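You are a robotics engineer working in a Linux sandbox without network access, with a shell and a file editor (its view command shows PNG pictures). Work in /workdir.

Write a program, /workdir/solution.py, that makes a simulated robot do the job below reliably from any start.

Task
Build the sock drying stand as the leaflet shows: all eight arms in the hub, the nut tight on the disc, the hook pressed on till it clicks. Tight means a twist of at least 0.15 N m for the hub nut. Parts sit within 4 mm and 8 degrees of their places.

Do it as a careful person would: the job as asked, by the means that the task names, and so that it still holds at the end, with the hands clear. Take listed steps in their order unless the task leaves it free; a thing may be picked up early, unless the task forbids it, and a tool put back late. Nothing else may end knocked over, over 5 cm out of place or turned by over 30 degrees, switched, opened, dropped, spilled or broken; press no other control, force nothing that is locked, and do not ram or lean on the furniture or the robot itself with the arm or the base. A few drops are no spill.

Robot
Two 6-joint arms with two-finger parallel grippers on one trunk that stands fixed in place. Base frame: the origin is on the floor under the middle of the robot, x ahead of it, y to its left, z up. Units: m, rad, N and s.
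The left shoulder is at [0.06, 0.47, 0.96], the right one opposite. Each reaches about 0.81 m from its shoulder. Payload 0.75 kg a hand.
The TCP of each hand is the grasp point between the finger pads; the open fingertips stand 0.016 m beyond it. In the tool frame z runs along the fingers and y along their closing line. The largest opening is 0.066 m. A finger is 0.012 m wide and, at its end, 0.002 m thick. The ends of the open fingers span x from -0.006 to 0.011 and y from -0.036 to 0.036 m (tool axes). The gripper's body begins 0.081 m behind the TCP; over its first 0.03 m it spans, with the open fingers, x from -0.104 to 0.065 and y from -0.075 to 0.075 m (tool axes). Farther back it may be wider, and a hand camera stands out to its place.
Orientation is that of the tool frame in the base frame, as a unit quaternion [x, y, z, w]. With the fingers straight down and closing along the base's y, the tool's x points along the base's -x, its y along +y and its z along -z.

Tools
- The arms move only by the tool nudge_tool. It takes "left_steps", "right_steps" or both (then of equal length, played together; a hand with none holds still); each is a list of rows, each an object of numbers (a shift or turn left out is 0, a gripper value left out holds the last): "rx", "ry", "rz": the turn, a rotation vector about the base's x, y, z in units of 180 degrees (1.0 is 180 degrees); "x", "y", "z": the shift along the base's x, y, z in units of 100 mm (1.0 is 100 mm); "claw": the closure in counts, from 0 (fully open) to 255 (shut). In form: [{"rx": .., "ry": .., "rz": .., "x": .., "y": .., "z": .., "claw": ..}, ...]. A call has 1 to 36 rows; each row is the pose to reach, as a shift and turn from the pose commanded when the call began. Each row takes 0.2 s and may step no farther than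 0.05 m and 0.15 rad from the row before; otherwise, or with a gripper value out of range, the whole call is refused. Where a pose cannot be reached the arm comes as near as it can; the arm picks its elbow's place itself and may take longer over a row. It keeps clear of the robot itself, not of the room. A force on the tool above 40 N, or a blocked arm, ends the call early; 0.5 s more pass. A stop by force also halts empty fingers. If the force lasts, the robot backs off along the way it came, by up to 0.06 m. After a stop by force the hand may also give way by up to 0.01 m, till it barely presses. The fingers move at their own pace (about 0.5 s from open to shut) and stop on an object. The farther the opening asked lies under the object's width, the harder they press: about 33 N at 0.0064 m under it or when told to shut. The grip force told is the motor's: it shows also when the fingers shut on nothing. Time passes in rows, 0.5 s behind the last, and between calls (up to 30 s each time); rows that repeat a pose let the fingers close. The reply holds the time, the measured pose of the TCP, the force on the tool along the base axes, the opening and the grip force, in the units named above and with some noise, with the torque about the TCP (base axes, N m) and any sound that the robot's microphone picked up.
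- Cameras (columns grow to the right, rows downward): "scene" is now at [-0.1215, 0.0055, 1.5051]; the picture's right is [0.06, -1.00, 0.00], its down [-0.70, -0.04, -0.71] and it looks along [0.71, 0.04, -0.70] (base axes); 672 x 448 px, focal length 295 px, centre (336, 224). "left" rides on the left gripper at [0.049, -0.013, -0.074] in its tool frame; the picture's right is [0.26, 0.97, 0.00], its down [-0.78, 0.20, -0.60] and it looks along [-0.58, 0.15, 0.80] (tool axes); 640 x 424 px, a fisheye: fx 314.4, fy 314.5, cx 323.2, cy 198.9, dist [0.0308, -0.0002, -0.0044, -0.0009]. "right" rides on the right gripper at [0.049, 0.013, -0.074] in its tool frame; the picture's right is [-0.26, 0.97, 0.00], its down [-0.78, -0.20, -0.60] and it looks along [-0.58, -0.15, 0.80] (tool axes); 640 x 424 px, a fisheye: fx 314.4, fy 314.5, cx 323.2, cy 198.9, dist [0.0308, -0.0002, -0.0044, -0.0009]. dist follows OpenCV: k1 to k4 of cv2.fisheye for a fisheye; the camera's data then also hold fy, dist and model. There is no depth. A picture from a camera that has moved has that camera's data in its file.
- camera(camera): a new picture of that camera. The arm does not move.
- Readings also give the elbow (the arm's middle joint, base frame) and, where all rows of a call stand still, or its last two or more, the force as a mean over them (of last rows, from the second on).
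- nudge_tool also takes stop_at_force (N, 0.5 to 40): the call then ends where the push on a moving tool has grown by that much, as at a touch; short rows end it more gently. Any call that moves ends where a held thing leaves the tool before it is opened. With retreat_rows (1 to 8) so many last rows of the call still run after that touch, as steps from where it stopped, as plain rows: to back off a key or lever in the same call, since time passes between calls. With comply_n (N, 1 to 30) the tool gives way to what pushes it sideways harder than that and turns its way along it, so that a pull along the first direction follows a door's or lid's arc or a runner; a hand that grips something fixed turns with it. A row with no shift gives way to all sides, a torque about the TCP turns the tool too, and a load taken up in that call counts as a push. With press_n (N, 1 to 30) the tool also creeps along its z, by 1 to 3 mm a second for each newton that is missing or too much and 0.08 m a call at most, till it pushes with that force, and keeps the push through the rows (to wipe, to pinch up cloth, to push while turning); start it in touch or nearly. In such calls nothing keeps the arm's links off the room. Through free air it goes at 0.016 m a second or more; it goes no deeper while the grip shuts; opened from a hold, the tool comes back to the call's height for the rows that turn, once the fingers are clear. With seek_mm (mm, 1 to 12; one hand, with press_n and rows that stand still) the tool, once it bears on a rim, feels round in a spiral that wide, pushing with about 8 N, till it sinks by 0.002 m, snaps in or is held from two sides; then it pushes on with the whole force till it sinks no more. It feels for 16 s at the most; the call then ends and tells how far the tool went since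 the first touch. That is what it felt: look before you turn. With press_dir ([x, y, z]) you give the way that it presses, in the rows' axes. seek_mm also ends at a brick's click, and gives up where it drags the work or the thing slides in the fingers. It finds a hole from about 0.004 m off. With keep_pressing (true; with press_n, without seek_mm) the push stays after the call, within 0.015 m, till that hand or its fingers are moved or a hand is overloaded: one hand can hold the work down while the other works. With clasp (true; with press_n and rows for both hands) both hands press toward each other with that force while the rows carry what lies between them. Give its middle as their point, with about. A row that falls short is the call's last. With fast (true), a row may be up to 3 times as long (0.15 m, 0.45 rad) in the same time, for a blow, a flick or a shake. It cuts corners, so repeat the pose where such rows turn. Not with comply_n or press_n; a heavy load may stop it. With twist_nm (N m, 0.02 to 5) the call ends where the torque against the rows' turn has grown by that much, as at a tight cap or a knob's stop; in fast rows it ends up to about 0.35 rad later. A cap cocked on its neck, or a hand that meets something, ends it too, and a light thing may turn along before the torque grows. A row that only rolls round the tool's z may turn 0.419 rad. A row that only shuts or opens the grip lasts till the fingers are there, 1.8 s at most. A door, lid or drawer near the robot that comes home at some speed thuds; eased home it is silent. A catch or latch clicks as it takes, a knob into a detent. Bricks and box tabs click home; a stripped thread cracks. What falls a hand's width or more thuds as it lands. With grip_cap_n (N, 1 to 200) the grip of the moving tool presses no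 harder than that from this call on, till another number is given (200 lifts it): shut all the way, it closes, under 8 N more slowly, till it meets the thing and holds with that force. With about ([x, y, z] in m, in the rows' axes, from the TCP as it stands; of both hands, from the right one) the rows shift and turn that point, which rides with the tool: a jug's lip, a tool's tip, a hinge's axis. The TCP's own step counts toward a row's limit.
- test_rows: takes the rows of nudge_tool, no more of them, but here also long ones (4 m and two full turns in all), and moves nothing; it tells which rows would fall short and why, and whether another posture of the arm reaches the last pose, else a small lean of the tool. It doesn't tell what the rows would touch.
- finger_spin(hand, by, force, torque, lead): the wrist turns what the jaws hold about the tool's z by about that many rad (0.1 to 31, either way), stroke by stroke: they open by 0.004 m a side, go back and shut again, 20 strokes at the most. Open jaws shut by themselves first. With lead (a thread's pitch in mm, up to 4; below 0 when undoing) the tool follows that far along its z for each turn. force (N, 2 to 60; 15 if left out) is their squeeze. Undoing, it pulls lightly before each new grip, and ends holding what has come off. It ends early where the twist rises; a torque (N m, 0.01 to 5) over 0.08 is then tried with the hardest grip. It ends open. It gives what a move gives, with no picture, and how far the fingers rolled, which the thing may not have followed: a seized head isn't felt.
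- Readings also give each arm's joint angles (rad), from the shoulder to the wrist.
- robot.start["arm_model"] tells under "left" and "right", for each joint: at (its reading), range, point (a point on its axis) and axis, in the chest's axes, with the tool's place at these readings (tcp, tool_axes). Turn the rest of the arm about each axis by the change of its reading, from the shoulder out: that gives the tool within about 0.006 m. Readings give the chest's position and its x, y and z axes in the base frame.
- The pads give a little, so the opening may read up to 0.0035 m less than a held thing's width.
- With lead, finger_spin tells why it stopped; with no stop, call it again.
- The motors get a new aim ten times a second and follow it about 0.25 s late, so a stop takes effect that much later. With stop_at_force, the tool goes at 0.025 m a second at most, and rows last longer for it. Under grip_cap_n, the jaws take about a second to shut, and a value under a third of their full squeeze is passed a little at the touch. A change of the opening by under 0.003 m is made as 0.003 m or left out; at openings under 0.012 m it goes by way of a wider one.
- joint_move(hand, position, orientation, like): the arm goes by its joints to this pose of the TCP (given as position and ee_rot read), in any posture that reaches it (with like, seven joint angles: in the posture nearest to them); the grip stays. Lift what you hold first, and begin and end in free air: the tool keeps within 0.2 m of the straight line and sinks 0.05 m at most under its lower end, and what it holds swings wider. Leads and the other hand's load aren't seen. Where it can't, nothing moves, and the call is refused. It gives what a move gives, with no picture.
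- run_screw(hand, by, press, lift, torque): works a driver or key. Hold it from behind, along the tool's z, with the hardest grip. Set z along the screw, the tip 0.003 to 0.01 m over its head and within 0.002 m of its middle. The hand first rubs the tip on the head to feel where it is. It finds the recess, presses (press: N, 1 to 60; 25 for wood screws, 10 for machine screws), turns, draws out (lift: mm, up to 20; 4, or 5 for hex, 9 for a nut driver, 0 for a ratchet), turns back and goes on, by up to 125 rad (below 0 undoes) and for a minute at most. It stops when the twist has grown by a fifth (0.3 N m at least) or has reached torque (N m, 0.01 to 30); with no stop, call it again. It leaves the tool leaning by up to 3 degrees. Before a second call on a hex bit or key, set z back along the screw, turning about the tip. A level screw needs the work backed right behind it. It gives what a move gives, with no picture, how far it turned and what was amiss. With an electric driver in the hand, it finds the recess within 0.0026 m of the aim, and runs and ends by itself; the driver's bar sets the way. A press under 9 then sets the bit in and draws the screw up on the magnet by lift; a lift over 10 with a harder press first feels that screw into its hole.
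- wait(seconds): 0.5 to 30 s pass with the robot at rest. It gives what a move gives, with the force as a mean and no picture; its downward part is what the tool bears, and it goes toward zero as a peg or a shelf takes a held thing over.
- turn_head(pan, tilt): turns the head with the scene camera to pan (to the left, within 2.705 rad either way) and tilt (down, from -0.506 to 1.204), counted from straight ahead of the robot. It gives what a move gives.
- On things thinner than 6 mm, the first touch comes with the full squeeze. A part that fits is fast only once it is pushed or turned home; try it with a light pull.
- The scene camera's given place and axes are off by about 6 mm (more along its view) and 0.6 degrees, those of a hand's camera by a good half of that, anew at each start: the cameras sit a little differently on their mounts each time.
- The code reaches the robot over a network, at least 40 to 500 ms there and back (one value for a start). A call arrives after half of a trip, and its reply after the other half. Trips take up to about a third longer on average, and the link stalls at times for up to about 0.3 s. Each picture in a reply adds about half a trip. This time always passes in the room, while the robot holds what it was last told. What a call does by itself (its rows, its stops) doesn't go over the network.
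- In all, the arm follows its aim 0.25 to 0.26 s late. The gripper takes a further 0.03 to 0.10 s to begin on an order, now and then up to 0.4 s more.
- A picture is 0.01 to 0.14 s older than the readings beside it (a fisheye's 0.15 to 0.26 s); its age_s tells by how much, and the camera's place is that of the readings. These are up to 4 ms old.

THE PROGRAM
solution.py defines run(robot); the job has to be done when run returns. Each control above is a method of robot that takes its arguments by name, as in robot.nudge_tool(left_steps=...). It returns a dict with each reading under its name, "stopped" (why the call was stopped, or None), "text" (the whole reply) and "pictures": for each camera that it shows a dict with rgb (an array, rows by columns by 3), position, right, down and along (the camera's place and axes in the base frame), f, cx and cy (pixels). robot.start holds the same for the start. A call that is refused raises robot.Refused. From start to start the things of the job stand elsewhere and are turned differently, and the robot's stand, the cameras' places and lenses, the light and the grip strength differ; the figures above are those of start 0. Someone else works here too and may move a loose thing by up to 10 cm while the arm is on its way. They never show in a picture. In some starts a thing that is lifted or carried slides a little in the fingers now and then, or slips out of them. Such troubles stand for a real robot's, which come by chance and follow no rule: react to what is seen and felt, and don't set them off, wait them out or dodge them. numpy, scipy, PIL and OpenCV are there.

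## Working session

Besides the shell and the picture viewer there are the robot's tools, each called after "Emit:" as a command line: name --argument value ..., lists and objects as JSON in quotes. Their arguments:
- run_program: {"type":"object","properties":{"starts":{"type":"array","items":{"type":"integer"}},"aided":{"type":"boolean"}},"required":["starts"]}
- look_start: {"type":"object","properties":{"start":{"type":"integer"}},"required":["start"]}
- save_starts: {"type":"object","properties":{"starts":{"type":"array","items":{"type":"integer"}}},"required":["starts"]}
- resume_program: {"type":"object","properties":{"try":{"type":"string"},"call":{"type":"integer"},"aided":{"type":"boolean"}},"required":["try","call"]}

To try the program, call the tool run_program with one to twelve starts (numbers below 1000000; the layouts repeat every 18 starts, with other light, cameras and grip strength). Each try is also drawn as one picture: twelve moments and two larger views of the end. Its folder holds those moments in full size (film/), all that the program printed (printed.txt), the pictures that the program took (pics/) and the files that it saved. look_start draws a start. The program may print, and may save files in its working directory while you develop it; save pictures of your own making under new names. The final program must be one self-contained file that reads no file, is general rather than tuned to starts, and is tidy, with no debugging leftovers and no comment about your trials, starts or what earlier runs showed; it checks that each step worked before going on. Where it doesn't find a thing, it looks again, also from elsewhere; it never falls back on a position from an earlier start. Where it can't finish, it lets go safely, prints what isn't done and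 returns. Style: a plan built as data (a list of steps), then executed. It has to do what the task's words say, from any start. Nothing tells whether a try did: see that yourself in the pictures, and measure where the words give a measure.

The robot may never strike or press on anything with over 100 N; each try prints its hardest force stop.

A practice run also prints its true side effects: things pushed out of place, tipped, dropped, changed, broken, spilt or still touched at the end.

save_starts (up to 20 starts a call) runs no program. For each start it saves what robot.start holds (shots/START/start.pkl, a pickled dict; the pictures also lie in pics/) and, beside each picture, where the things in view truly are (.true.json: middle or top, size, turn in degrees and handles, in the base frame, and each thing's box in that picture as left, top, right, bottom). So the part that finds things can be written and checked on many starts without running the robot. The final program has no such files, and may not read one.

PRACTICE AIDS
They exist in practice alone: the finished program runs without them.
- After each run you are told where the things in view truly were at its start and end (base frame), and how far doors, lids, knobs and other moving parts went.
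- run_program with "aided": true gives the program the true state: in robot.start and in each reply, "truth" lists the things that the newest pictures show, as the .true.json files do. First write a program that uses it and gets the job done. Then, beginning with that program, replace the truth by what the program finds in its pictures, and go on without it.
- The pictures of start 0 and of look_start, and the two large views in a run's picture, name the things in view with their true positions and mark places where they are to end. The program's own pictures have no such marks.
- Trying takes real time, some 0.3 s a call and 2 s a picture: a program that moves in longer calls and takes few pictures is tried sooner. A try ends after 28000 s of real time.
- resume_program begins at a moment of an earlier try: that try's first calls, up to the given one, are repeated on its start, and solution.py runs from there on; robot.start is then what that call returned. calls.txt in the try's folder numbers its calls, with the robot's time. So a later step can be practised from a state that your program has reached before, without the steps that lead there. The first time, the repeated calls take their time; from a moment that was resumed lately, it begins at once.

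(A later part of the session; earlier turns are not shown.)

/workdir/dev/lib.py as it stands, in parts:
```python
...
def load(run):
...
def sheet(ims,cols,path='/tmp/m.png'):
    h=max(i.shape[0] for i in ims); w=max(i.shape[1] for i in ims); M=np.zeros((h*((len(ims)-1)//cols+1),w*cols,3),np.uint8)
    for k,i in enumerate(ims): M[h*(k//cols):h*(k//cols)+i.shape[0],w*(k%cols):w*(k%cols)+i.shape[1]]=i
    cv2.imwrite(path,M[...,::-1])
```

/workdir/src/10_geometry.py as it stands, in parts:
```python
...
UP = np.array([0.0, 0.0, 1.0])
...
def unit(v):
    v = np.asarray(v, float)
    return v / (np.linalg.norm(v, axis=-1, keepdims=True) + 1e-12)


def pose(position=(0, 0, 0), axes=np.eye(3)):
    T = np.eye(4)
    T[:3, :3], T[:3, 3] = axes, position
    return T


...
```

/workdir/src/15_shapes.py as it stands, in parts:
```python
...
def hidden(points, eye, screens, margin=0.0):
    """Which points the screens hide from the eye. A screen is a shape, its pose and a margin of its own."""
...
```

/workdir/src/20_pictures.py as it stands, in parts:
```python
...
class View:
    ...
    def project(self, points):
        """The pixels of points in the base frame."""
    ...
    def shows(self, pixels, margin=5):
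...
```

```bash
cd /workdir && cat src/10_geometry.py src/15_shapes.py src/20_pictures.py
```

```text
"""Builds the sock drying stand: pole, hub, eight arms, disc, nut and hook.

The arms first calibrate themselves from their own pictures. Parts are found by matching the edges of
their models to the pictures, each fit is steered by eye, and each step is checked before the next.
"""
import functools
import itertools

import cv2
import numpy as np
from scipy import sparse
from scipy.sparse.csgraph import connected_components
from scipy.spatial import ConvexHull
from scipy.spatial.transform import Rotation

MM = 0.001
DEG = np.pi / 180
UP = np.array([0.0, 0.0, 1.0])


class Failure(Exception):
    """Something did not work out; the step may be tried again."""


# ---------------------------------------------------------------- poses (4 x 4 matrices)

def unit(v):
    v = np.asarray(v, float)
    return v / (np.linalg.norm(v, axis=-1, keepdims=True) + 1e-12)


def pose(position=(0, 0, 0), axes=np.eye(3)):
    T = np.eye(4)
    T[:3, :3], T[:3, 3] = axes, position
    return T


def shift(x=0.0, y=0.0, z=0.0):
    return pose((x, y, z))


def turn(axis, angle):
    i, j = {"x": (1, 2), "y": (2, 0), "z": (0, 1)}[axis]
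    T = np.eye(4)
    T[i, i] = T[j, j] = np.cos(angle)
    T[j, i] = np.sin(angle)
    T[i, j] = -T[j, i]
    return T


def inverse(T):
    return pose(-T[:3, 3] @ T[:3, :3], T[:3, :3].T)


def apply(T, points):
    return np.asarray(points) @ T[:3, :3].T + T[:3, 3]


def nudged(T, step):
    """The pose shifted by step[:3] and turned about its own origin by step[3:], both in the outer axes."""
    return pose(T[:3, 3] + step[:3], Rotation.from_rotvec(step[3:]).as_matrix() @ T[:3, :3])


def between(A, B):
    """The step for which nudged(A, step) is B."""
    return np.r_[B[:3, 3] - A[:3, 3], Rotation.from_matrix(B[:3, :3] @ A[:3, :3].T).as_rotvec()]


def heading(v):
    return np.arctan2(v[1], v[0])


def wrapped(angle, period=2 * np.pi):
    return (angle + period / 2) % period - period / 2


def angle_between(a, b):
    return np.arccos(np.clip(unit(a) @ unit(b), -1, 1))


def cross_matrices(v):
    return np.cross(np.eye(3), v[..., None, :])


# ---------------------------------------------------------------- kinematics

UPPER_ARM = (0.0595, 0.0, 0.3)
FOREARM = 0.3
HAND = 0.1998
CHAIN = (("z", (0, 0, 0)), ("y", UPPER_ARM), ("y", (0, 0, 0)), ("z", (0, 0, FOREARM)), ("y", (0, 0, 0)),
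         ("z", (0, 0, HAND)))


def forward(shoulder, q):
    """The tool's pose, and a point and the direction of each joint's axis."""
    T, points, axes = shoulder, [], []
    for (axis, link), angle in zip(CHAIN, q):
        points.append(T[:3, 3])
        axes.append(T[:3, "xyz".index(axis)])
        T = T @ turn(axis, angle) @ pose(link)
    return T, np.array(points), np.array(axes)


def backward(shoulder, T):
    """Joint angles for a tool pose, with the elbow up and the wrist bent forward; None if too far."""
    T = inverse(shoulder) @ T
    wrist = T[:3, 3] - HAND * T[:3, 2]
    upper, crank = np.linalg.norm(UPPER_ARM), np.arctan2(UPPER_ARM[0], UPPER_ARM[2])
    cosine = (wrist @ wrist - upper ** 2 - FOREARM ** 2) / (2 * upper * FOREARM)
    if abs(cosine) > 1:
        return None
    bend = np.arccos(cosine)
    waist = heading(wrist)
    lift = (np.arctan2(np.hypot(*wrist[:2]), wrist[2]) - crank
            - np.arctan2(FOREARM * np.sin(bend), upper + FOREARM * cosine))
    M = (turn("z", waist) @ turn("y", lift + bend + crank)).T @ T
    return np.array([waist, lift, bend + crank, heading(M[:2, 2]), np.arccos(np.clip(M[2, 2], -1, 1)),
                     np.arctan2(M[2, 1], -M[2, 0])])


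def jacobian(shoulder, q, point):
    """How a point that rides with the tool shifts and turns for each joint."""
    _, points, axes = forward(shoulder, q)
    return np.vstack([np.cross(axes, point - points).T, axes.T])


# ---------------------------------------------------------------- shapes (drawn in mm, kept in m)

class Shape:
    """Convex solids, and samples of the edges that a camera may see of them.

    An edge sample is a point, a direction and a radius. With a radius it stands for the outline of a round
    body about that point, to the left or the right by its sign."""

    def __init__(self, hulls=(), edges=np.zeros((0, 7))):
        self.hulls, self.edges = list(hulls), edges

    def __add__(self, other):
        return Shape(self.hulls + other.hulls, np.vstack([self.edges, other.edges]))

    def at(self, T):
        edges = np.c_[apply(T, self.edges[:, :3]), self.edges[:, 3:6] @ T[:3, :3].T, self.edges[:, 6]]
        return Shape([apply(T, hull) for hull in self.hulls], edges)

    def faces(self):
        planes = [np.unique(ConvexHull(hull).equations.round(6), axis=0) for hull in self.hulls]
        return np.vstack(planes), np.cumsum([0] + [len(p) for p in planes[:-1]])

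    def ball(self):
        corners = np.vstack(self.hulls)
        centre = (corners.min(0) + corners.max(0)) / 2
        return centre, np.linalg.norm(corners - centre, axis=1).max()

    def cloud(self):
        """Corners and points along the edges, some millimetres apart."""
        points = np.vstack(self.hulls + [self.edges[:, :3]])
        return points[np.unique(np.round(points / (5 * MM)), axis=0, return_index=True)[1]]

    def distance(self, points):
        """How far outside the solids the points are, at the least."""
        planes, first = self.faces
        return np.maximum.reduceat(points @ planes[:, :3].T + planes[:, 3], first, 1).min(1)

    def blocks(self, points, eye, margin):
        """Which of the lines from the eye to the points pass through the solids, grown by the margin."""
        planes, first = self.faces
        start = planes[:, :3] @ eye + planes[:, 3] - margin
        slope = (points - eye) @ planes[:, :3].T + 1e-12
        enter = np.maximum.reduceat(np.where(slope < 0, -start / slope, 0), first, 1)
        leave = np.minimum.reduceat(np.where(slope > 0, -start / slope, 1), first, 1)
        return np.any((enter > 0) & (enter < np.minimum(leave, 1)), 1)


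def joined(shapes):
    return sum(shapes, Shape())


def line(points, radius=0.0, spacing=2.03):
    """The edge along a row of points; with a radius, the two outlines of a rod along them."""
    points = np.asarray(points, float)
    steps = np.diff(points, axis=0)
    run = np.r_[0, np.cumsum(np.linalg.norm(steps, axis=1))]
    count = max(2, int(run[-1] / spacing))
    where = (np.arange(count) + 0.5) * run[-1] / count
    piece = np.searchsorted(run, where) - 1
    direction = unit(steps[piece])
    samples = (points[piece] + direction * (where - run[piece])[:, None]) * MM
    sides = (radius, -radius) if radius else (0,)
    return Shape([], np.vstack([np.c_[samples, direction, np.full(count, side * MM)] for side in sides]))


def loop(points):
    return line(np.vstack([points, points[:1]]))


def circle(radius, z, corners=96):
    angle = np.arange(corners) * 2 * np.pi / corners
    return np.c_[radius * np.cos(angle), radius * np.sin(angle), np.full(corners, z)]


def rectangle(x0, x1, y0, y1, z):
    return np.array([[x0, y0, z], [x1, y0, z], [x1, y1, z], [x0, y1, z]], float)


def prism(bottom, top):
    uprights = joined(line(pair) for pair in zip(bottom, top))
    return Shape([np.vstack([bottom, top]) * MM]) + loop(bottom) + loop(top) + uprights


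def block(x0, x1, y0, y1, z0, z1):
    return prism(rectangle(x0, x1, y0, y1, z0), rectangle(x0, x1, y0, y1, z1))


def drum(radius, z0, z1):
    solid = Shape([np.vstack([circle(radius, z0, 20), circle(radius, z1, 20)]) * MM])
    return solid + loop(circle(radius, z0)) + loop(circle(radius, z1)) + line([[0, 0, z0], [0, 0, z1]], radius)


def wire(points, radius):
    ball = radius * np.vstack([np.eye(3), -np.eye(3)])
    hulls = [np.vstack([a + ball, b + ball]) * MM for a, b in zip(points, points[1:])]
    return Shape(hulls) + line(points, radius)


def hidden(points, eye, screens, margin=0.0):
    """Which points the screens hide from the eye. A screen is a shape, its pose and a margin of its own."""
    result = np.zeros(len(points), bool)
    for shape, T, own_margin in screens:
        centre, radius = shape.ball
        offset = apply(T, centre) - eye
        along = np.clip(unit(points - eye) @ offset, 0, np.linalg.norm(points - eye, axis=1))
        near = ~result & (offset @ offset - along * (2 * unit(points - eye) @ offset - along) < (radius + 0.01) ** 2)
        if near.any():
            back = inverse(T)
            result[near] = shape.blocks(apply(back, points[near]), apply(back, eye), own_margin + margin)
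    return result


def clearance(bodies, others, enough=0.03):
    """The least gap between two lists of shapes with their poses, as far as it is less than enough."""
    least = enough
    for pair in itertools.product(bodies, others):
        for (shape, T), (other, U) in (pair, pair[::-1]):
            relative = inverse(U) @ T
            centre, radius = other.ball
            if np.linalg.norm(apply(relative, shape.ball[0]) - centre) > shape.ball[1] + radius + least:
                break
            points = apply(relative, shape.cloud)
            points = points[np.linalg.norm(points - centre, axis=1) < radius + max(least, 0)]
            least = other.distance(points).min(initial=least)
    return least


FINGER = (prism(rectangle(-4, 7.5, 0, 2, 16), rectangle(-11, 20, 0, 18, -42))
          + prism(rectangle(-11, 24, 0, 19, -42), rectangle(-13, 29, 0, 26, -52))
          + prism(rectangle(-13, 29, 0, 26, -52), rectangle(-15, 20, 0, 27, -81)))
OTHER_FINGER = FINGER.at(np.diag([1.0, -1, 1, 1]))
PALM = (block(-32, 32, -75, 75, -125, -81) + block(-104, -32, -32, 32, -150, -81)
        + block(32, 65, -32, 32, -115, -66) + block(-35, 35, -35, 35, -225, -125))
FOREARM_LINK = block(-35, 35, -35, 35, -300, 30)


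def hand_bodies(tool, opening):
    return [(FINGER, tool @ shift(y=opening / 2)), (OTHER_FINGER, tool @ shift(y=-opening / 2)), (PALM, tool)]


# ---------------------------------------------------------------- pictures

class View:
    """A picture with its lens, the camera's pose as read, and its pose as calibrated."""

    def __init__(self, camera, picture):
        self.camera = camera
        self.rgb = np.ascontiguousarray(picture["rgb"], np.uint8)
        self.focal = np.array([picture["f"], picture.get("fy", picture["f"])])
        self.centre = np.array([picture["cx"], picture["cy"]]) - 0.5
        self.fisheye = None if picture.get("dist") is None else np.r_[np.array(picture["dist"])[::-1], 1]
        axes = np.column_stack([picture["right"], picture["down"], picture["along"]])
        self.read = pose(picture["position"], Rotation.from_matrix(axes).as_matrix())
        self.pose = self.read
        self.joints = None
        self.screens = []

    def rays(self, pixels):
        """Unit directions, in the camera's axes, through these pixels."""
        xy = (np.asarray(pixels, float) - self.centre) / self.focal
        if self.fisheye is None:
            return unit(np.concatenate([xy, np.ones_like(xy[..., :1])], -1))
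        radius = np.linalg.norm(xy, axis=-1, keepdims=True) + 1e-12
        angle = radius
        for _ in range(8):
            angle = radius / np.polyval(self.fisheye, angle ** 2)
        return np.concatenate([xy * np.sin(angle) / radius, np.cos(angle)], -1)

    def project(self, points):
        """The pixels of points in the base frame."""
        local = (points - self.pose[:3, 3]) @ self.pose[:3, :3]
        if self.fisheye is None:
            scale = 1 / np.maximum(local[..., 2], 1e-3)
        else:
            radius = np.hypot(local[..., 0], local[..., 1]) + 1e-12
            angle = np.minimum(np.arctan2(radius, local[..., 2]), 1.5)
            scale = angle * np.polyval(self.fisheye, angle ** 2) / radius
        return self.centre + self.focal * local[..., :2] * scale[..., None]

    def shows(self, pixels, margin=5):
        rows, columns = self.rgb.shape[:2]
        inside = np.all((pixels >= margin) & (pixels < [columns - margin, rows - margin]), -1)
        if self.fisheye is not None:
            inside &= np.linalg.norm(pixels - self.centre, axis=-1) < 1.04 * self.focal[0] - margin
        return inside
```

```bash
cd /workdir && cat src/30_calibration.py src/50_robot.py
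```

```text
# ---------------------------------------------------------------- self-calibration

def feature_tracks(views):
    """Features that several views share, as arrays of view number, feature number and ray."""
    sift = cv2.SIFT_create(1200, contrastThreshold=0.015, enable_precise_upscale=True)
    rays, looks = [], []
    for view in views:
        keys, found = sift.detectAndCompute(cv2.cvtColor(view.rgb, cv2.COLOR_RGB2GRAY), None)
        pixels = np.array([key.pt for key in keys]).reshape(-1, 2)
        found = np.zeros((0, 128), np.float32) if found is None else found
        ray = view.rays(pixels)
        keep = view.shows(pixels) & ~hidden(apply(view.pose, 2 * ray), view.pose[:3, 3], view.screens, 5 * MM)
        rays.append(ray[keep])
        looks.append(np.sqrt(found[keep] / found[keep].sum(1, keepdims=True)))
    first = np.cumsum([0] + [len(ray) for ray in rays])
    links = [np.zeros((0, 2), int)]
    for a, b in itertools.combinations(range(len(views)), 2):
        if min(len(rays[a]), len(rays[b])) < 12:
            continue
        likeness = looks[a] @ looks[b].T
        own = np.arange(len(likeness))
        partner, best = likeness.argmax(1), likeness.max(1)
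        mutual = likeness.argmax(0)[partner] == own
        likeness[own, partner] = 0
        own = own[mutual & (1 - best < 0.55 * (1 - likeness.max(1)))]
        if len(own) < 12:
            continue
        x, y = rays[a][own], rays[b][partner[own]]
        _, agree = cv2.findEssentialMat(x[:, :2] / x[:, 2:], y[:, :2] / y[:, 2:], np.eye(3), cv2.RANSAC,
                                        0.99, 0.003, 200)
        if agree is not None and agree.sum() >= 10:
            own = own[agree[:, 0] > 0]
            links.append(np.c_[first[a] + own, first[b] + partner[own]])
    links = np.vstack(links)
    graph = sparse.coo_matrix((np.ones(len(links)), links.T), shape=(first[-1], first[-1]))
    track = connected_components(graph, directed=False)[1]
    seen_in = np.repeat(np.arange(len(views)), np.diff(first))
    distinct = np.bincount(np.unique(np.c_[track, seen_in], axis=0)[:, 0])
    keep = (distinct[track] >= 2) & (distinct[track] >= 0.9 * np.bincount(track)[track])
    return seen_in[keep], np.unique(track[keep], return_inverse=True)[1], np.vstack(rays)[keep]


def block_rows(blocks, columns, count):
    """A sparse matrix with one block in each block row."""
    return sparse.bsr_matrix((blocks, columns, np.arange(len(blocks) + 1)),
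                             shape=(len(blocks) * blocks.shape[1], count * blocks.shape[2])).tocsr()


def bundle_adjust(tracks, camera_poses, spread):
    """Finds the unknowns of camera_poses(unknowns), expected within spread, for which the tracks' rays meet.

    Each camera may also stray a little by itself, as the encoders are coarse. Returns the unknowns and, for
    each view, how many of its rays agree with them."""
    seen_in, track, rays = tracks
    size, views, features = len(spread), len(camera_poses(0 * spread)), track.max(initial=0) + 1
    stiffness = np.r_[spread, np.tile([0.35 * MM] * 3 + [0.0009] * 3, views)] ** -2.0
    x = np.zeros(len(stiffness))
    for step, tolerance in enumerate([0.05] * 5 + [0.015] * 5 + [0.005] * 5 + [0.0015] * 12):
        nominal = camera_poses(x[:size])
        poses = np.array([nudged(T, stray) for T, stray in zip(nominal, x[size:].reshape(-1, 6))])
        eye, seen = poses[seen_in, :3, 3], np.einsum("nij,nj->ni", poses[seen_in, :3, :3], rays)
        if step in (0, 5, 10):
            across = (1 + tolerance ** 2) * np.eye(3) - seen[:, :, None] * seen[:, None]
            total, pull = np.zeros((features, 3, 3)), np.zeros((features, 3, 1))
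            np.add.at(total, track, across)
            np.add.at(pull, track, across @ (eye + seen)[..., None])
            points = np.linalg.solve(total + 1e-12 * np.eye(3), pull)[..., 0]
        distance = np.linalg.norm(points[track] - eye, axis=1)
        expected = (points[track] - eye) / distance[:, None]
        miss = np.linalg.norm(expected - seen, axis=1)
        weight = ((distance > 0.08) / np.hypot(tolerance, miss))[:, None, None]
        by_point = weight * (np.eye(3) - expected[:, :, None] * expected[:, None]) / distance[:, None, None]
        A = block_rows(np.concatenate([-by_point, weight * cross_matrices(seen)], 2), seen_in, views)
        B = block_rows(by_point, track, features)
        residual = (weight[:, 0] * (expected - seen)).ravel()
        own = np.zeros((features, 3, 3))
        np.add.at(own, track, by_point.transpose(0, 2, 1) @ by_point)
        loose = block_rows(np.linalg.inv(own + 4 * np.eye(3)), np.arange(features), features)
        coupling, point_pull = A.T @ B, B.T @ residual
        if step % 5 == 0:
            by_unknown = [np.concatenate([between(*pair) for pair in zip(nominal, camera_poses(x[:size] + d))])
                          for d in 1e-5 * np.eye(size)]
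            G = np.c_[1e5 * np.array(by_unknown).T, np.eye(6 * views)]
        normal = G.T @ (A.T @ A - coupling @ loose @ coupling.T).toarray() @ G + np.diag(stiffness)
        change = -np.linalg.solve(normal, G.T @ (A.T @ residual - coupling @ (loose @ point_pull)) + stiffness * x)
        x += change
        points -= (loose @ (point_pull + coupling.T @ (G @ change))).reshape(-1, 3)
    return x[:size], np.bincount(seen_in, miss < 0.003, views)


# ---------------------------------------------------------------- the robot

OPEN = 0.066
STIFFNESS = np.array([50.0, 130, 130, 20, 40, 13])
FRICTION = np.array([0.2, 1.25, 0.85, 0.06, 0.1, 0.08])
DEAD_BAND = FRICTION / STIFFNESS


class Arm:
    """One arm. Joint angles and tool poses are the true ones, as far as the calibration knows them."""

    def __init__(self, rig, side):
        self.rig, self.side = rig, side
        start = rig.readings
        model = start["arm_model"][side]
        self.sign = np.array([1 if axis == "y" else np.sign(model["axis"][0][2]) for axis, _ in CHAIN])
        self.limits = np.delete(model["range"], 2, 0) + [0.04, -0.04]
        self.limits[2, 0], self.limits[4, 0] = 0.42, 0.25
        self.shoulder_read = pose(np.round(np.add(start["chest position"], model["point"][1]), 2))
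        self.mount_read = inverse(self.tool_read()) @ View(side, start["pictures"][side]).read
        self.calibrate(np.zeros(18))
        self.aim = None
        self.held = None
        self.sag_scale = np.ones(6)

    def calibrate(self, errors):
        self.offset = errors[:6]
        self.mount = nudged(self.mount_read, errors[6:12])
        self.shoulder = nudged(self.shoulder_read, errors[12:])

    def reading(self, name):
        return np.array(self.rig.readings[f"{self.side}_{name}"], float)

    def tool_read(self):
        return pose(self.reading("position"), Rotation.from_quat(self.reading("ee_rot")).as_matrix())

    def joints(self):
        """The joint angles, made finer by the reading of the tool's position."""
        q = np.delete(self.reading("joint angles"), 2) * self.sign
        where = forward(self.shoulder_read, q)[0][:3, 3]
        J = jacobian(self.shoulder_read, q, where)[:3]
        return q + J.T @ np.linalg.solve(J @ J.T + 0.02 * np.eye(3), self.reading("position") - where) + self.offset

    def tool(self, q=None):
        return forward(self.shoulder, self.joints() if q is None else q)[0]

    def opening(self):
        return float(self.reading("gripper_width"))

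    def solve(self, T):
        """Joint angles for a tool pose, or None where it is out of reach or near a singular posture."""
        q = backward(self.shoulder, T)
        return q if q is not None and self.margin(q) >= 0 else None

    def margin(self, q):
        return min(np.min(q - self.offset - self.limits[:, 0]), np.min(self.limits[:, 1] - q + self.offset))

    def sag(self, q):
        """How far each joint comes to rest from its aim under the arm's own weight."""
        T, points, _ = forward(self.shoulder, q)
        weights = ((points[2], 1.2, 2), (points[4], 3.4, 3), (apply(T, [0, 0, -0.1]), 1.5, 5))
        torque = sum(-weight * jacobian(self.shoulder, q, point)[2] * (np.arange(6) < bearers)
                     for point, weight, bearers in weights)
        return self.sag_scale * torque / STIFFNESS

    def jump(self, q):
        """Sets the aim anew by a move of the robot's own, in free air."""
        aim = q - self.sag(q)
        T = forward(self.shoulder_read, aim - self.offset)[0]
        self.rig.call("joint_move", hand=self.side, position=T[:3, 3].tolist(),
                      orientation=Rotation.from_matrix(T[:3, :3]).as_quat().tolist(),
                      like=np.insert((aim - self.offset) * self.sign, 2, 0).tolist())
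        self.aim = aim

    def play(self, aims, speed=0.18, opening=None, **options):
        """Moves the aim through these joint angles. Returns the last reply."""
        path = [self.aim]
        for aim in aims:
            lever = np.linalg.norm(jacobian(self.shoulder, aim, self.tool(aim)[:3, 3])[:3] @ (aim - path[-1]))
            start = path[-1]
            for count in itertools.count(max(1, int(lever / (0.2 * speed)))):
                piece = np.linspace(start, aim, count + 1)
                tools = [self.tool(q) for q in piece]
                steps = np.array([between(a, b) for a, b in zip(tools, tools[1:])]).reshape(-1, 2, 3)
                if np.all(np.linalg.norm(steps, axis=2) <= [0.2 * speed, 0.14]):
                    break
            path.extend(piece[1:])
        for first in range(1, len(path), 36):
            begin = forward(self.shoulder_read, self.aim - self.offset)[0]
            steps = [between(begin, forward(self.shoulder_read, q - self.offset)[0]) for q in path[first:first + 36]]
            rows = [dict(zip(("x", "y", "z", "rx", "ry", "rz"), np.r_[s[:3] * 10, s[3:] / np.pi].tolist()))
                    for s in steps]
            if opening is not None:
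                rows[0]["claw"] = round(255 * (1 - min(opening, OPEN) / OPEN))
            reply = self.rig.call("nudge_tool", **{self.side + "_steps": rows}, **options)
            self.aim = path[first + len(rows) - 1]
            if reply["stopped"] or "out of reach" in reply["text"]:
                self.aim = self.joints()
                raise Failure(reply["stopped"] or f"the {self.side} arm fell short")
        return reply

    def grip(self, opening):
        self.play([self.aim] * 2, opening=opening)


class Rig:
    """The robot: its latest readings, its two arms and its cameras."""

    def __init__(self, robot):
        self.robot, self.readings = robot, robot.start
        self.arms = {side: Arm(self, side) for side in ("left", "right")}
        self.head_mount = np.eye(4)

    def call(self, name, **arguments):
        try:
            reply = getattr(self.robot, name)(**arguments)
        except self.robot.Refused as refusal:
            raise Failure(f"{name} was refused: {refusal}") from refusal
        if "left_position" in reply:
            self.readings = reply
        return reply

    def camera_pose(self, view):
        if view.camera == "scene":
            return view.read @ self.head_mount
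        arm = self.arms[view.camera]
        return arm.tool(view.joints + arm.offset) @ arm.mount

    def look(self, camera):
        view = View(camera, self.call("camera", camera=camera)["pictures"][camera])
        for arm in self.arms.values():
            q = arm.joints()
            if arm.side == camera:
                exact = backward(arm.shoulder_read, view.read @ inverse(arm.mount_read))
                if exact is not None and np.abs(exact + arm.offset - q).max() < 0.05:
                    q = exact + arm.offset
                view.joints, view.tool = q - arm.offset, arm.tool(q)
                view.screens += [(shape, T, 0.8 * MM) for shape, T in hand_bodies(view.tool, arm.opening())[:2]]
            else:
                view.screens += [(shape, T, 2 * MM) for shape, T in hand_bodies(arm.tool(q), arm.opening())]
        view.pose = self.camera_pose(view)
        return view

    def calibrate(self, views):
        """Finds the joints' offsets and how the arms and cameras sit, from pictures of a room at rest."""
        def camera_poses(errors):
            self.head_mount = nudged(np.eye(4), errors[:6])
            for arm, own in zip(self.arms.values(), errors[6:].reshape(2, -1)):
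                arm.calibrate(own)
            return [self.camera_pose(view) for view in views]

        spread = np.repeat([8 * MM, 0.01] + [0.02, 0.04, 3 * MM, 0.006, 2 * MM, 0.005] * 2, 3)
        errors, agreeing = bundle_adjust(feature_tracks(views), camera_poses, spread)
        for view, T in zip(views, camera_poses(errors)):
            moved = T @ inverse(view.pose)
            view.screens = [(shape, moved @ U, margin) for shape, U, margin in view.screens]
            view.pose = T
        return agreeing
```

```bash
cd /workdir && cat dev/log.py dev/calib.py dev/e5.py dev/lib.py
```

```text
import pickle, time, traceback, builtins
np.set_printoptions(precision=4, suppress=True, linewidth=200)
fmt=lambda v,k='%5.1f':' '.join(k%x for x in np.ravel(v))
LOG=[]; TXT=[]; VIEWS=[]; DUMP={}
def dbg(*a): TXT.append(f'[{len(LOG)} v{len(VIEWS)-1}] '+' '.join(str(x) for x in a))
_call=Rig.call
def _logged(self,name,**kw):
    r=_call(self,name,**kw)
    LOG.append(dict(name=name,kw=kw,r={k:v for k,v in r.items() if k!='pictures'}))
    if r.get('truth'): DUMP['truth']=r['truth']
    ex=[l for l in r['text'].split('\n') if not l.startswith(('left_','right_','chest','head','clock','taken','stops so')) and 'allow' not in l]
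    if ex: dbg('   TEXT',str(ex)[:260])
    return r
Rig.call=_logged
_look=Rig.look
def _looked(self,c):
    v=_look(self,c); v.truth=LOG[-1]['r'].get('truth'); v.call=len(LOG); v.n=len(VIEWS); v.hands=[(a.tool(),a.opening()) for a in self.arms.values()]; VIEWS.append(v); return v
Rig.look=_looked
_play=Arm.play
def _played(self,*a,**k):
    try: return _play(self,*a,**k)
    finally:
        if LOG: LOG[-1].update(side=self.side,aim=self.aim.copy(),q=self.joints(),sag=self.sag(self.joints()))
Arm.play=_played
def save():
    open('dbg.txt','w').write('\n'.join(TXT)+'\n')
    vs=[{k:x for k,x in v.__dict__.items() if k in ('camera','rgb','focal','centre','fisheye','read','pose','joints','tool','truth','call','n','hands','fits')} for v in VIEWS]
    for v in vs: v['rgb']=cv2.imencode('.png',v['rgb'])[1].tobytes()
    pickle.dump(dict(log=LOG,views=vs,dump=DUMP),open('log.pkl','wb'))
def truth(name,i=0): return [t for t in DUMP['truth'] if t['name']==name][i]
def run(robot):
    try: experiment(robot)
    except BaseException: dbg(traceback.format_exc()); print(traceback.format_exc()[-600:])
    finally: dbg('cpu',time.process_time()); save()
DOWN=np.diag([-1.0,1,-1,1])
def attitude(az,lean=0,roll=0): return turn('z',az)@turn('y',-lean)@DOWN@turn('z',roll)
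def goto(arm,T,hold=1):
    q=arm.solve(T)
    if q is None: dbg('unreachable',T[:3,3]); return False
    arm.play([q-arm.sag(q)]*(1+hold)); return True
def park(arm): return pose([0.27,np.sign(arm.shoulder[1,3])*0.62,1.08])@attitude(np.sign(arm.shoulder[1,3])*0.6)
GL=[(0.30,0.42,1.05,-20,0,0),(0.46,0.44,1.00,-60,30,0),(0.44,0.30,1.08,-10,25,30),(0.30,0.25,1.00,-40,35,-80),(0.42,0.10,1.02,-40,35,-25),
    (0.25,0.05,1.00,-90,20,-100),(0.36,0.12,0.99,0,-15,0),(0.34,0.25,1.0,80,30,110),(0.45,0.30,0.99,-30,-15,0),(0.40,0.5,1.0,-120,30,-60),(0.48,0.36,1.0,0,35,95),(0.22,0.18,1.12,-10,20,-10),(0.3,0.35,0.99,0,-25,0),(0.40,0.22,1.05,-30,10,60)]
def calibrate(rig):
    for arm in rig.arms.values():
        T=arm.tool(); T[2,3]=max(T[2,3],1.0); T[:2,3]+=0.05*unit(arm.shoulder[:2,3]-T[:2,3]); arm.jump(arm.solve(T)); goto(arm,park(arm))
    views=[]
    for pan,tilt in ((0.35,0.75),(-0.35,0.75),(0,0.85)):
        rig.call('turn_head',pan=pan,tilt=tilt); views.append(rig.look('scene'))
    for arm in rig.arms.values():
        s=np.sign(arm.shoulder[1,3])
        for x,y,z,az,lean,roll in GL:
            if goto(arm,pose([x,s*y,z])@attitude(s*az*DEG,lean*DEG,s*roll*DEG)): views.append(rig.look(arm.side))
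        goto(arm,park(arm))
    n=rig.calibrate(views); dbg('agree',n)
    DUMP['cal']={a.side:(a.offset,a.mount,a.shoulder) for a in rig.arms.values()}; DUMP['head']=rig.head_mount
    for a in rig.arms.values(): dbg(a.side,fmt(a.offset*1e3),'|',fmt(between(a.mount_read,a.mount)*1e3),'|',fmt(between(a.shoulder_read,a.shoulder)*1e3))
    return views
def experiment(robot):
    rig=Rig(robot); calibrate(rig); rig.look('scene'); TR=DUMP['truth']
    tr=lambda n:[t for t in TR if t['name']==n][0]
    arm=rig.arms['right']
    for n in ('hub nut','sock stand hook','sock stand hub','locking disc','square pole'):
        t=tr(n); p=np.r_[t['centre'][:2],t['foot_top_z'][1]]; az=heading(p-arm.shoulder[:3,3])
        goto(arm,pose([p[0]-0.04,p[1],0.97])@attitude(az),0)
        for roll,lean in ((0,-0.3),(0,0.15),(1.5,0),(-1.5,0)):
            T=attitude(az+roll,lean); T[:3,3]=p-[0,0,0.01]-apply(T@arm.mount,[0,0,0.14])
            if goto(arm,T): rig.look('right')
        goto(arm,pose([p[0]-0.04,p[1],0.97])@attitude(az),0)
    goto(arm,pose([0.42,-0.2,1.0])@attitude(0.5))
    a0=arm.aim.copy(); dbg('zero rows')
    for k in range(6): arm.play([a0])
    for j in (4,2,1):
        dbg('joint',j)
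        for k in list(range(1,9))+list(range(7,-9,-1))+[0]: arm.play([a0+np.eye(6)[j]*k*DEAD_BAND[j]*(0.3 if j<4 else 0.6)])
    goto(arm,park(arm))
    arm=rig.arms['left']; t=tr('sock stand foot'); p=np.r_[t['centre'][:2],t['foot_top_z'][1]]; az=heading(p-arm.shoulder[:3,3])
    for roll,lean,d in ((0,0,0.2),(0,0.2,0.14),(0.8,0.2,0.14),(-0.8,0.2,0.14)):
        T=attitude(az+roll,lean); T[:3,3]=p-[0,0,0.01]-apply(T@arm.mount,[0,0,d])
        if goto(arm,T): rig.look('left')
    G=pose(p-[0,0,0.012])@attitude(az,0.2)
    goto(arm,shift(z=0.06)@G)
    for k in range(3): arm.play([arm.aim+arm.solve(shift(z=0.06)@G)-arm.joints()])
    arm.play([arm.aim+arm.solve(G)-arm.solve(shift(z=0.06)@G)])
    for k in range(2): arm.play([arm.aim+arm.solve(G)-arm.joints()])
    arm.grip(0); rig.look('left'); G=arm.tool()
    d=unit([-0.9,0.5,0]); goal=G[:3,3]+0.09*d; f=4
    for k in range(24):
        now=arm.tool()[:3,3]; e=(goal-now)*[1,1,0]
        if np.linalg.norm(e)<0.008: break
        W=G.copy(); W[:2,3]=(now+unit(e)*min(0.015,np.linalg.norm(e)))[:2]; q=arm.solve(W)
        arm.play([q-arm.sag(q)+jacobian(arm.shoulder,q,W[:3,3])[:3].T@(f*unit(e))/STIFFNESS]*2,speed=0.05)
        m=arm.tool()[:3,3]-now; dbg('f',f,'moved',fmt(m*1e3),'tilt',fmt(between(G,arm.tool())[3:]/DEG),'F',arm.reading('ft_force'),arm.reading('wrist_torque'),'e',fmt((arm.aim+arm.sag(q)-arm.joints())*1e3,'%.0f'),arm.opening())
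        if np.linalg.norm(m)<0.006: f+=2.5
        if f>26: break
    q=arm.joints(); arm.play([q-arm.sag(q)]*2); rig.look('left'); arm.grip(OPEN); goto(arm,shift(z=0.1)@arm.tool()); goto(arm,park(arm)); rig.look('scene')
import glob,pickle,time,sys,json,os
for _f in sorted(glob.glob('/workdir/src/*.py')): exec(compile(open(_f).read(),_f,'exec'))
np.set_printoptions(precision=4, suppress=True, linewidth=180)
fmt=lambda v,k='%5.1f':' '.join(k%x for x in np.ravel(v))
def load(run):
    d=pickle.load(open(glob.glob(f'/workdir/runs/{run}/log.pkl')[0],'rb')); V=[]
    for x in d['views']:
        v=View.__new__(View); v.__dict__.update(x); v.rgb=cv2.imdecode(np.frombuffer(x['rgb'],np.uint8),1); v.screens=[]
        for side,(T,w) in zip(('left','right'),v.hands):
            if side==v.camera:
                v.tool=v.pose@inverse(d['dump']['cal'][side][1]); v.screens+=[(s,U,0.0008) for s,U in hand_bodies(v.tool,w)[:2]]
            else: v.screens+=[(s,U,0.002) for s,U in hand_bodies(T,w)]
        V.append(v)
    return d['log'],V,d['dump']
def sheet(ims,cols,path='/tmp/m.png'):
    h=max(i.shape[0] for i in ims); w=max(i.shape[1] for i in ims); M=np.zeros((h*((len(ims)-1)//cols+1),w*cols,3),np.uint8)
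    for k,i in enumerate(ims): M[h*(k//cols):h*(k//cols)+i.shape[0],w*(k%cols):w*(k%cols)+i.shape[1]]=i
    cv2.imwrite(path,M[...,::-1])
```

```bash
cd /workdir && cat > /tmp/a.py <<'E'
exec(open('/workdir/dev/lib.py').read())
for r in ('007_start3','007_start8'):
    log,V,D=load(r); print(r,len(V),[ (v.n,v.camera[0]) for v in V[29:]])
log,V,D=load('007_start3')
for t in V[31].truth: print(t)
sheet([v.rgb for v in V[32:44]],3)
E
python3 /tmp/a.py; cat runs/007_start3/dbg.txt | head -20
```

```text
007_start3 57 [(29, 'r'), (30, 'r'), (31, 's'), (32, 'r'), (33, 'r'), (34, 'r'), (35, 'r'), (36, 'r'), (37, 'r'), (38, 'r'), (39, 'r'), (40, 'r'), (41, 'r'), (42, 'r'), (43, 'r'), (44, 'r'), (45, 'r'), (46, 'r'), (47, 'r'), (48, 'r'), (49, 'r'), (50, 'r'), (51, 'r'), (52, 'l'), (53, 'l'), (54, 'l'), (55, 'l'), (56, 'l')]
007_start8 54 [(29, 'r'), (30, 'r'), (31, 's'), (32, 'r'), (33, 'r'), (34, 'r'), (35, 'r'), (36, 'r'), (37, 'r'), (38, 'r'), (39, 'r'), (40, 'r'), (41, 'r'), (42, 'r'), (43, 'r'), (44, 'r'), (45, 'r'), (46, 'r'), (47, 'r'), (48, 'r'), (49, 'l'), (50, 'l'), (51, 'l'), (52, 'l'), (53, 'l')]
{'name': 'sock stand foot', 'centre': [0.413, 0.037, 0.768], 'size': [0.147, 0.147, 0.061], 'yaw': -129.0, 'tilt': 0, 'foot_top_z': [0.737, 0.798]}
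{'name': 'square pole', 'centre': [0.583, -0.352, 0.82], 'size': [0.016, 0.016, 0.15], 'yaw': -96.0, 'tilt': 0, 'foot_top_z': [0.745, 0.895]}
{'name': 'sock stand hub', 'centre': [0.541, -0.244, 0.794], 'size': [0.058, 0.058, 0.097], 'yaw': -114.0, 'tilt': 0, 'foot_top_z': [0.745, 0.842]}
{'name': 'peg arm', 'centre': [0.313, 0.339, 0.781], 'size': [0.132, 0.008, 0.064], 'yaw': -100.0, 'tilt': 0, 'foot_top_z': [0.749, 0.813]}
{'name': 'peg arm', 'centre': [0.348, 0.333, 0.781], 'size': [0.132, 0.008, 0.064], 'yaw': -100.0, 'tilt': 0, 'foot_top_z': [0.749, 0.813]}
{'name': 'peg arm', 'centre': [0.384, 0.327, 0.781], 'size': [0.132, 0.008, 0.064], 'yaw': -100.0, 'tilt': 0, 'foot_top_z': [0.749, 0.813]}
{'name': 'peg arm', 'centre': [0.419, 0.321, 0.781], 'size': [0.132, 0.008, 0.064], 'yaw': -100.0, 'tilt': 0, 'foot_top_z': [0.749, 0.813]}
{'name': 'peg arm', 'centre': [0.455, 0.315, 0.781], 'size': [0.132, 0.008, 0.064], 'yaw': -100.0, 'tilt': 0, 'foot_top_z': [0.749, 0.813]}
{'name': 'peg arm', 'centre': [0.49, 0.309, 0.781], 'size': [0.132, 0.008, 0.064], 'yaw': -100.0, 'tilt': 0, 'foot_top_z': [0.749, 0.813]}
{'name': 'peg arm', 'centre': [0.526, 0.303, 0.781], 'size': [0.132, 0.008, 0.064], 'yaw': -100.0, 'tilt': 0, 'foot_top_z': [0.749, 0.813]}
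{'name': 'peg arm', 'centre': [0.561, 0.297, 0.781], 'size': [0.132, 0.008, 0.064], 'yaw': -100.0, 'tilt': 0, 'foot_top_z': [0.749, 0.813]}
{'name': 'locking disc', 'centre': [0.318, -0.307, 0.742], 'size': [0.054, 0.054, 0.01], 'yaw': 67.0, 'tilt': 0, 'foot_top_z': [0.737, 0.747]}
{'name': 'hub nut', 'centre': [0.487, -0.322, 0.76], 'size': [0.031, 0.031, 0.029], 'yaw': 17.0, 'tilt': 0, 'foot_top_z': [0.745, 0.774]}
{'name': 'sock stand hook', 'centre': [0.353, -0.395, 0.744], 'size': [0.037, 0.018, 0.062], 'yaw': -130.0, 'tilt': 98, 'foot_top_z': [0.73, 0.758]}
[68 v30] agree [302. 277. 308.  83. 236. 296. 169. 337. 176. 116. 220. 154. 195. 215. 219.  13. 121. 108. 231. 268. 176. 334. 225. 133. 255. 153. 176. 189. 279.  18. 154.]
[68 v30] left  -9.3 -14.9  -5.7  54.6  15.6 -12.0 |   0.4  -0.0  -5.1   7.6  -2.5  -0.3 |  -0.1  -0.7  -0.5   3.2  14.3  -0.6
[68 v30] right  11.5   2.6  -4.4 -13.5 -31.9 -22.3 |  -2.7   2.9   1.5   4.3  -6.5  -1.2 |  -1.6   0.9   0.4  -1.2  -3.0   0.7
[120 v51] zero rows
[126 v51] joint 4
[151 v51] joint 2
[176 v51] joint 1
[220 v56] f 4 moved -18.7  17.5  -3.0 tilt   2.4  -1.2   1.9 F [12.1 -8.8 -6.4] [-0.53  0.17  0.11] e -1 22 -34 -80 22 88 0.0398
[221 v56] f 4 moved -20.4  19.1  -1.0 tilt   3.1  -0.9   2.0 F [ 8.7 -2.6  0.2] [-0.44  0.55 -0.1 ] e -4 20 -32 -92 9 99 0.0335
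[222 v56]    TEXT ['stopped in row 3 (left hand): the held thing left the tool; the commanded pose is now the measured one']
[222 v56] Traceback (most recent call last):
  File "solution.py", line 598, in run
    try: experiment(robot)
         ~~~~~~~~~~^^^^^^^
  File "solution.py", line 658, in experiment
    arm.play([q-arm.sag(q)+jacobian(arm.shoulder,q,W[:3,3])[:3].T@(f*unit(e))/STIFFNESS]*2,speed=0.05)
    ~~~~~~~~^^^^^^^^^^^^^^^^^^^^^^^^^^^^^^^^^^^^^^^^^^^^^^^^^^^^^^^^^^^^^^^^^^^^^^^^^^^^^^^^^^^^^^^^^^
  File "solution.py", line 587, in _played
    try: return _play(self,*a,**k)
                ~~~~~^^^^^^^^^^^^^
```

View /tmp/m.png

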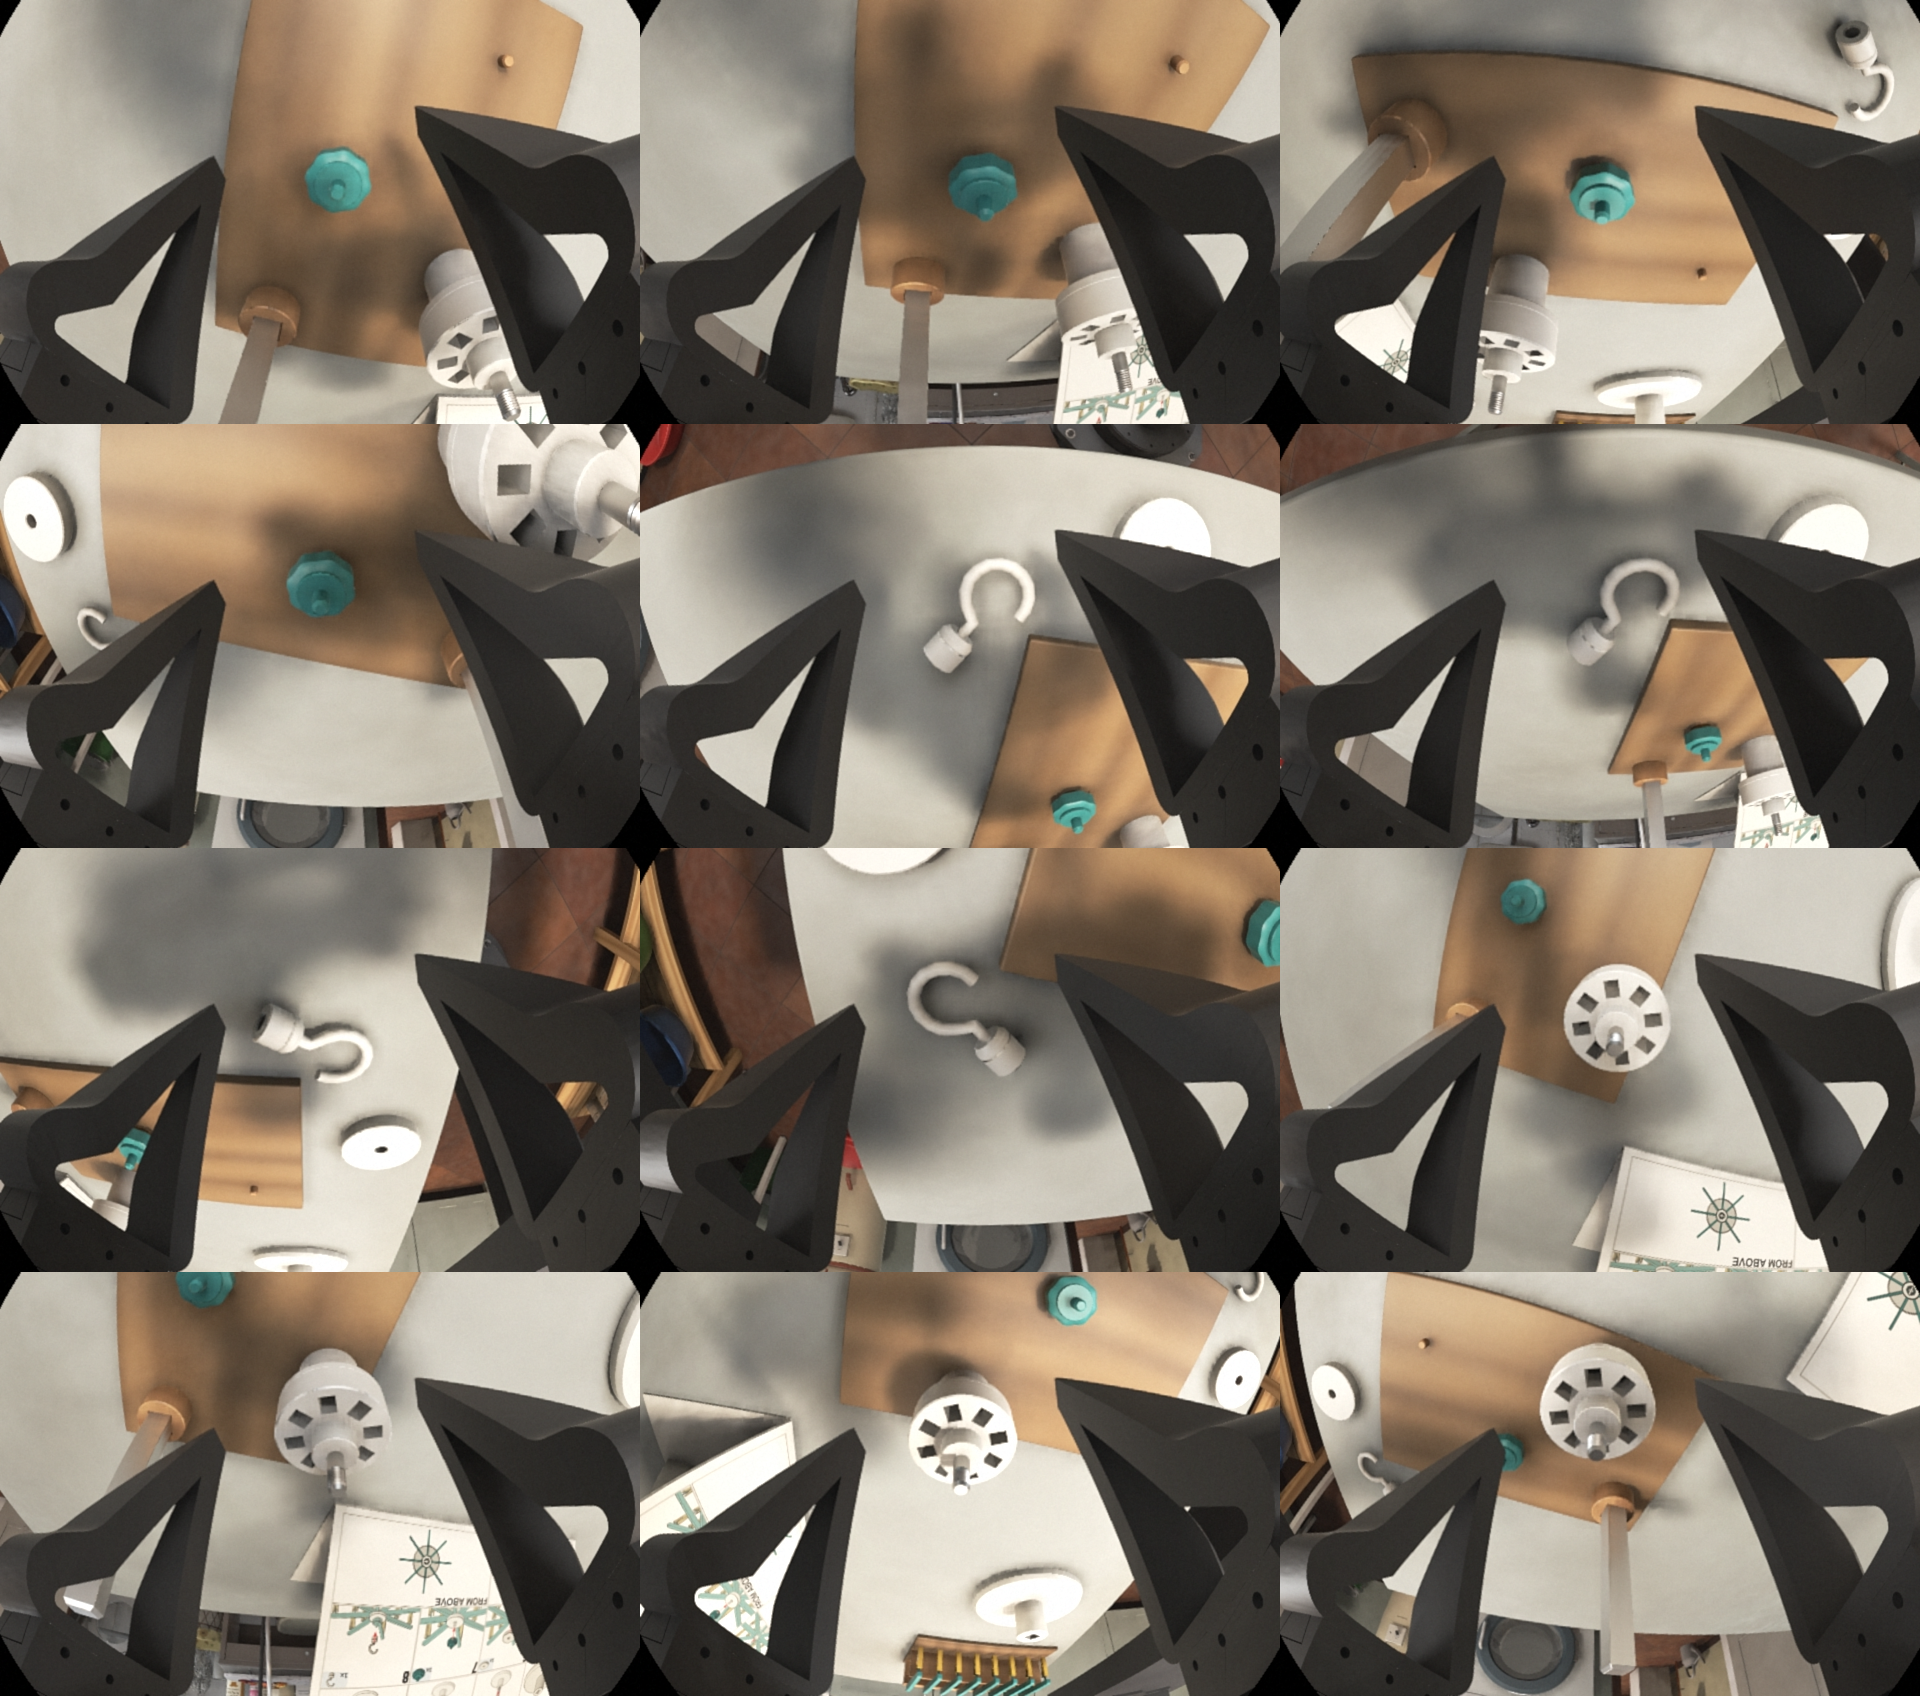

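```bash
cd /workdir && cat >> dev/lib.py <<'E'
def crop(v,p,size,out=480,up=UP):
    """pinhole look-at crop of width size (m) at point p; returns image and projector"""
    eye=v.pose[:3,3]; z=unit(p-eye); d=np.linalg.norm(p-eye)
    if abs(z@up)>0.995: up=-v.pose[:3,1]
    x=unit(np.cross(z,up)); y=np.cross(z,x)
    g=(np.arange(out)-(out-1)/2)/out*size
    P=p+g[None,:,None]*x+g[:,None,None]*y
    uv=v.project(P).astype(np.float32)
    im=cv2.remap(v.rgb,uv[...,0],uv[...,1],cv2.INTER_CUBIC)
    def pr(Q):
        L=(Q-eye)@np.c_[x,y,z]; return L[...,:2]/L[...,2:]*d/size*out+(out-1)/2
    return im,pr
def tr(V,name,i=0,k=31): return [t for t in V[k].truth if t['name']==name][i]
E
cat > /tmp/a.py <<'E'
exec(open('/workdir/dev/lib.py').read())
ims=[]
log,V,D=load('007_start3'); log8,V8,D8=load('007_start8')
for n,size in (('hub nut',0.05),('sock stand hook',0.08),('sock stand hub',0.11)):
  for W in (V,V8):
    p=np.array(tr(W,n)['centre'])
    c=[(np.linalg.norm(p-v.pose[:3,3]),v) for v in W if v.shows(v.project(p),25) and not hidden(p[None],v.pose[:3,3],v.screens,0.006)[0]]
    c.sort(key=lambda x:x[0]/(0.3+np.linalg.norm(unit(p-x[1].pose[:3,3])[:2])))
    for d,v in c[:4]:
        im,_=crop(v,p,size,400); cv2.putText(im,f'{v.n} {d:.2f}',(5,20),0,0.6,(255,0,0),1); ims.append(im)
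sheet(ims[:16],4); sheet(ims[16:],4,'/tmp/m2.png')
E
python3 /tmp/a.py
```

```text
(no output)
```

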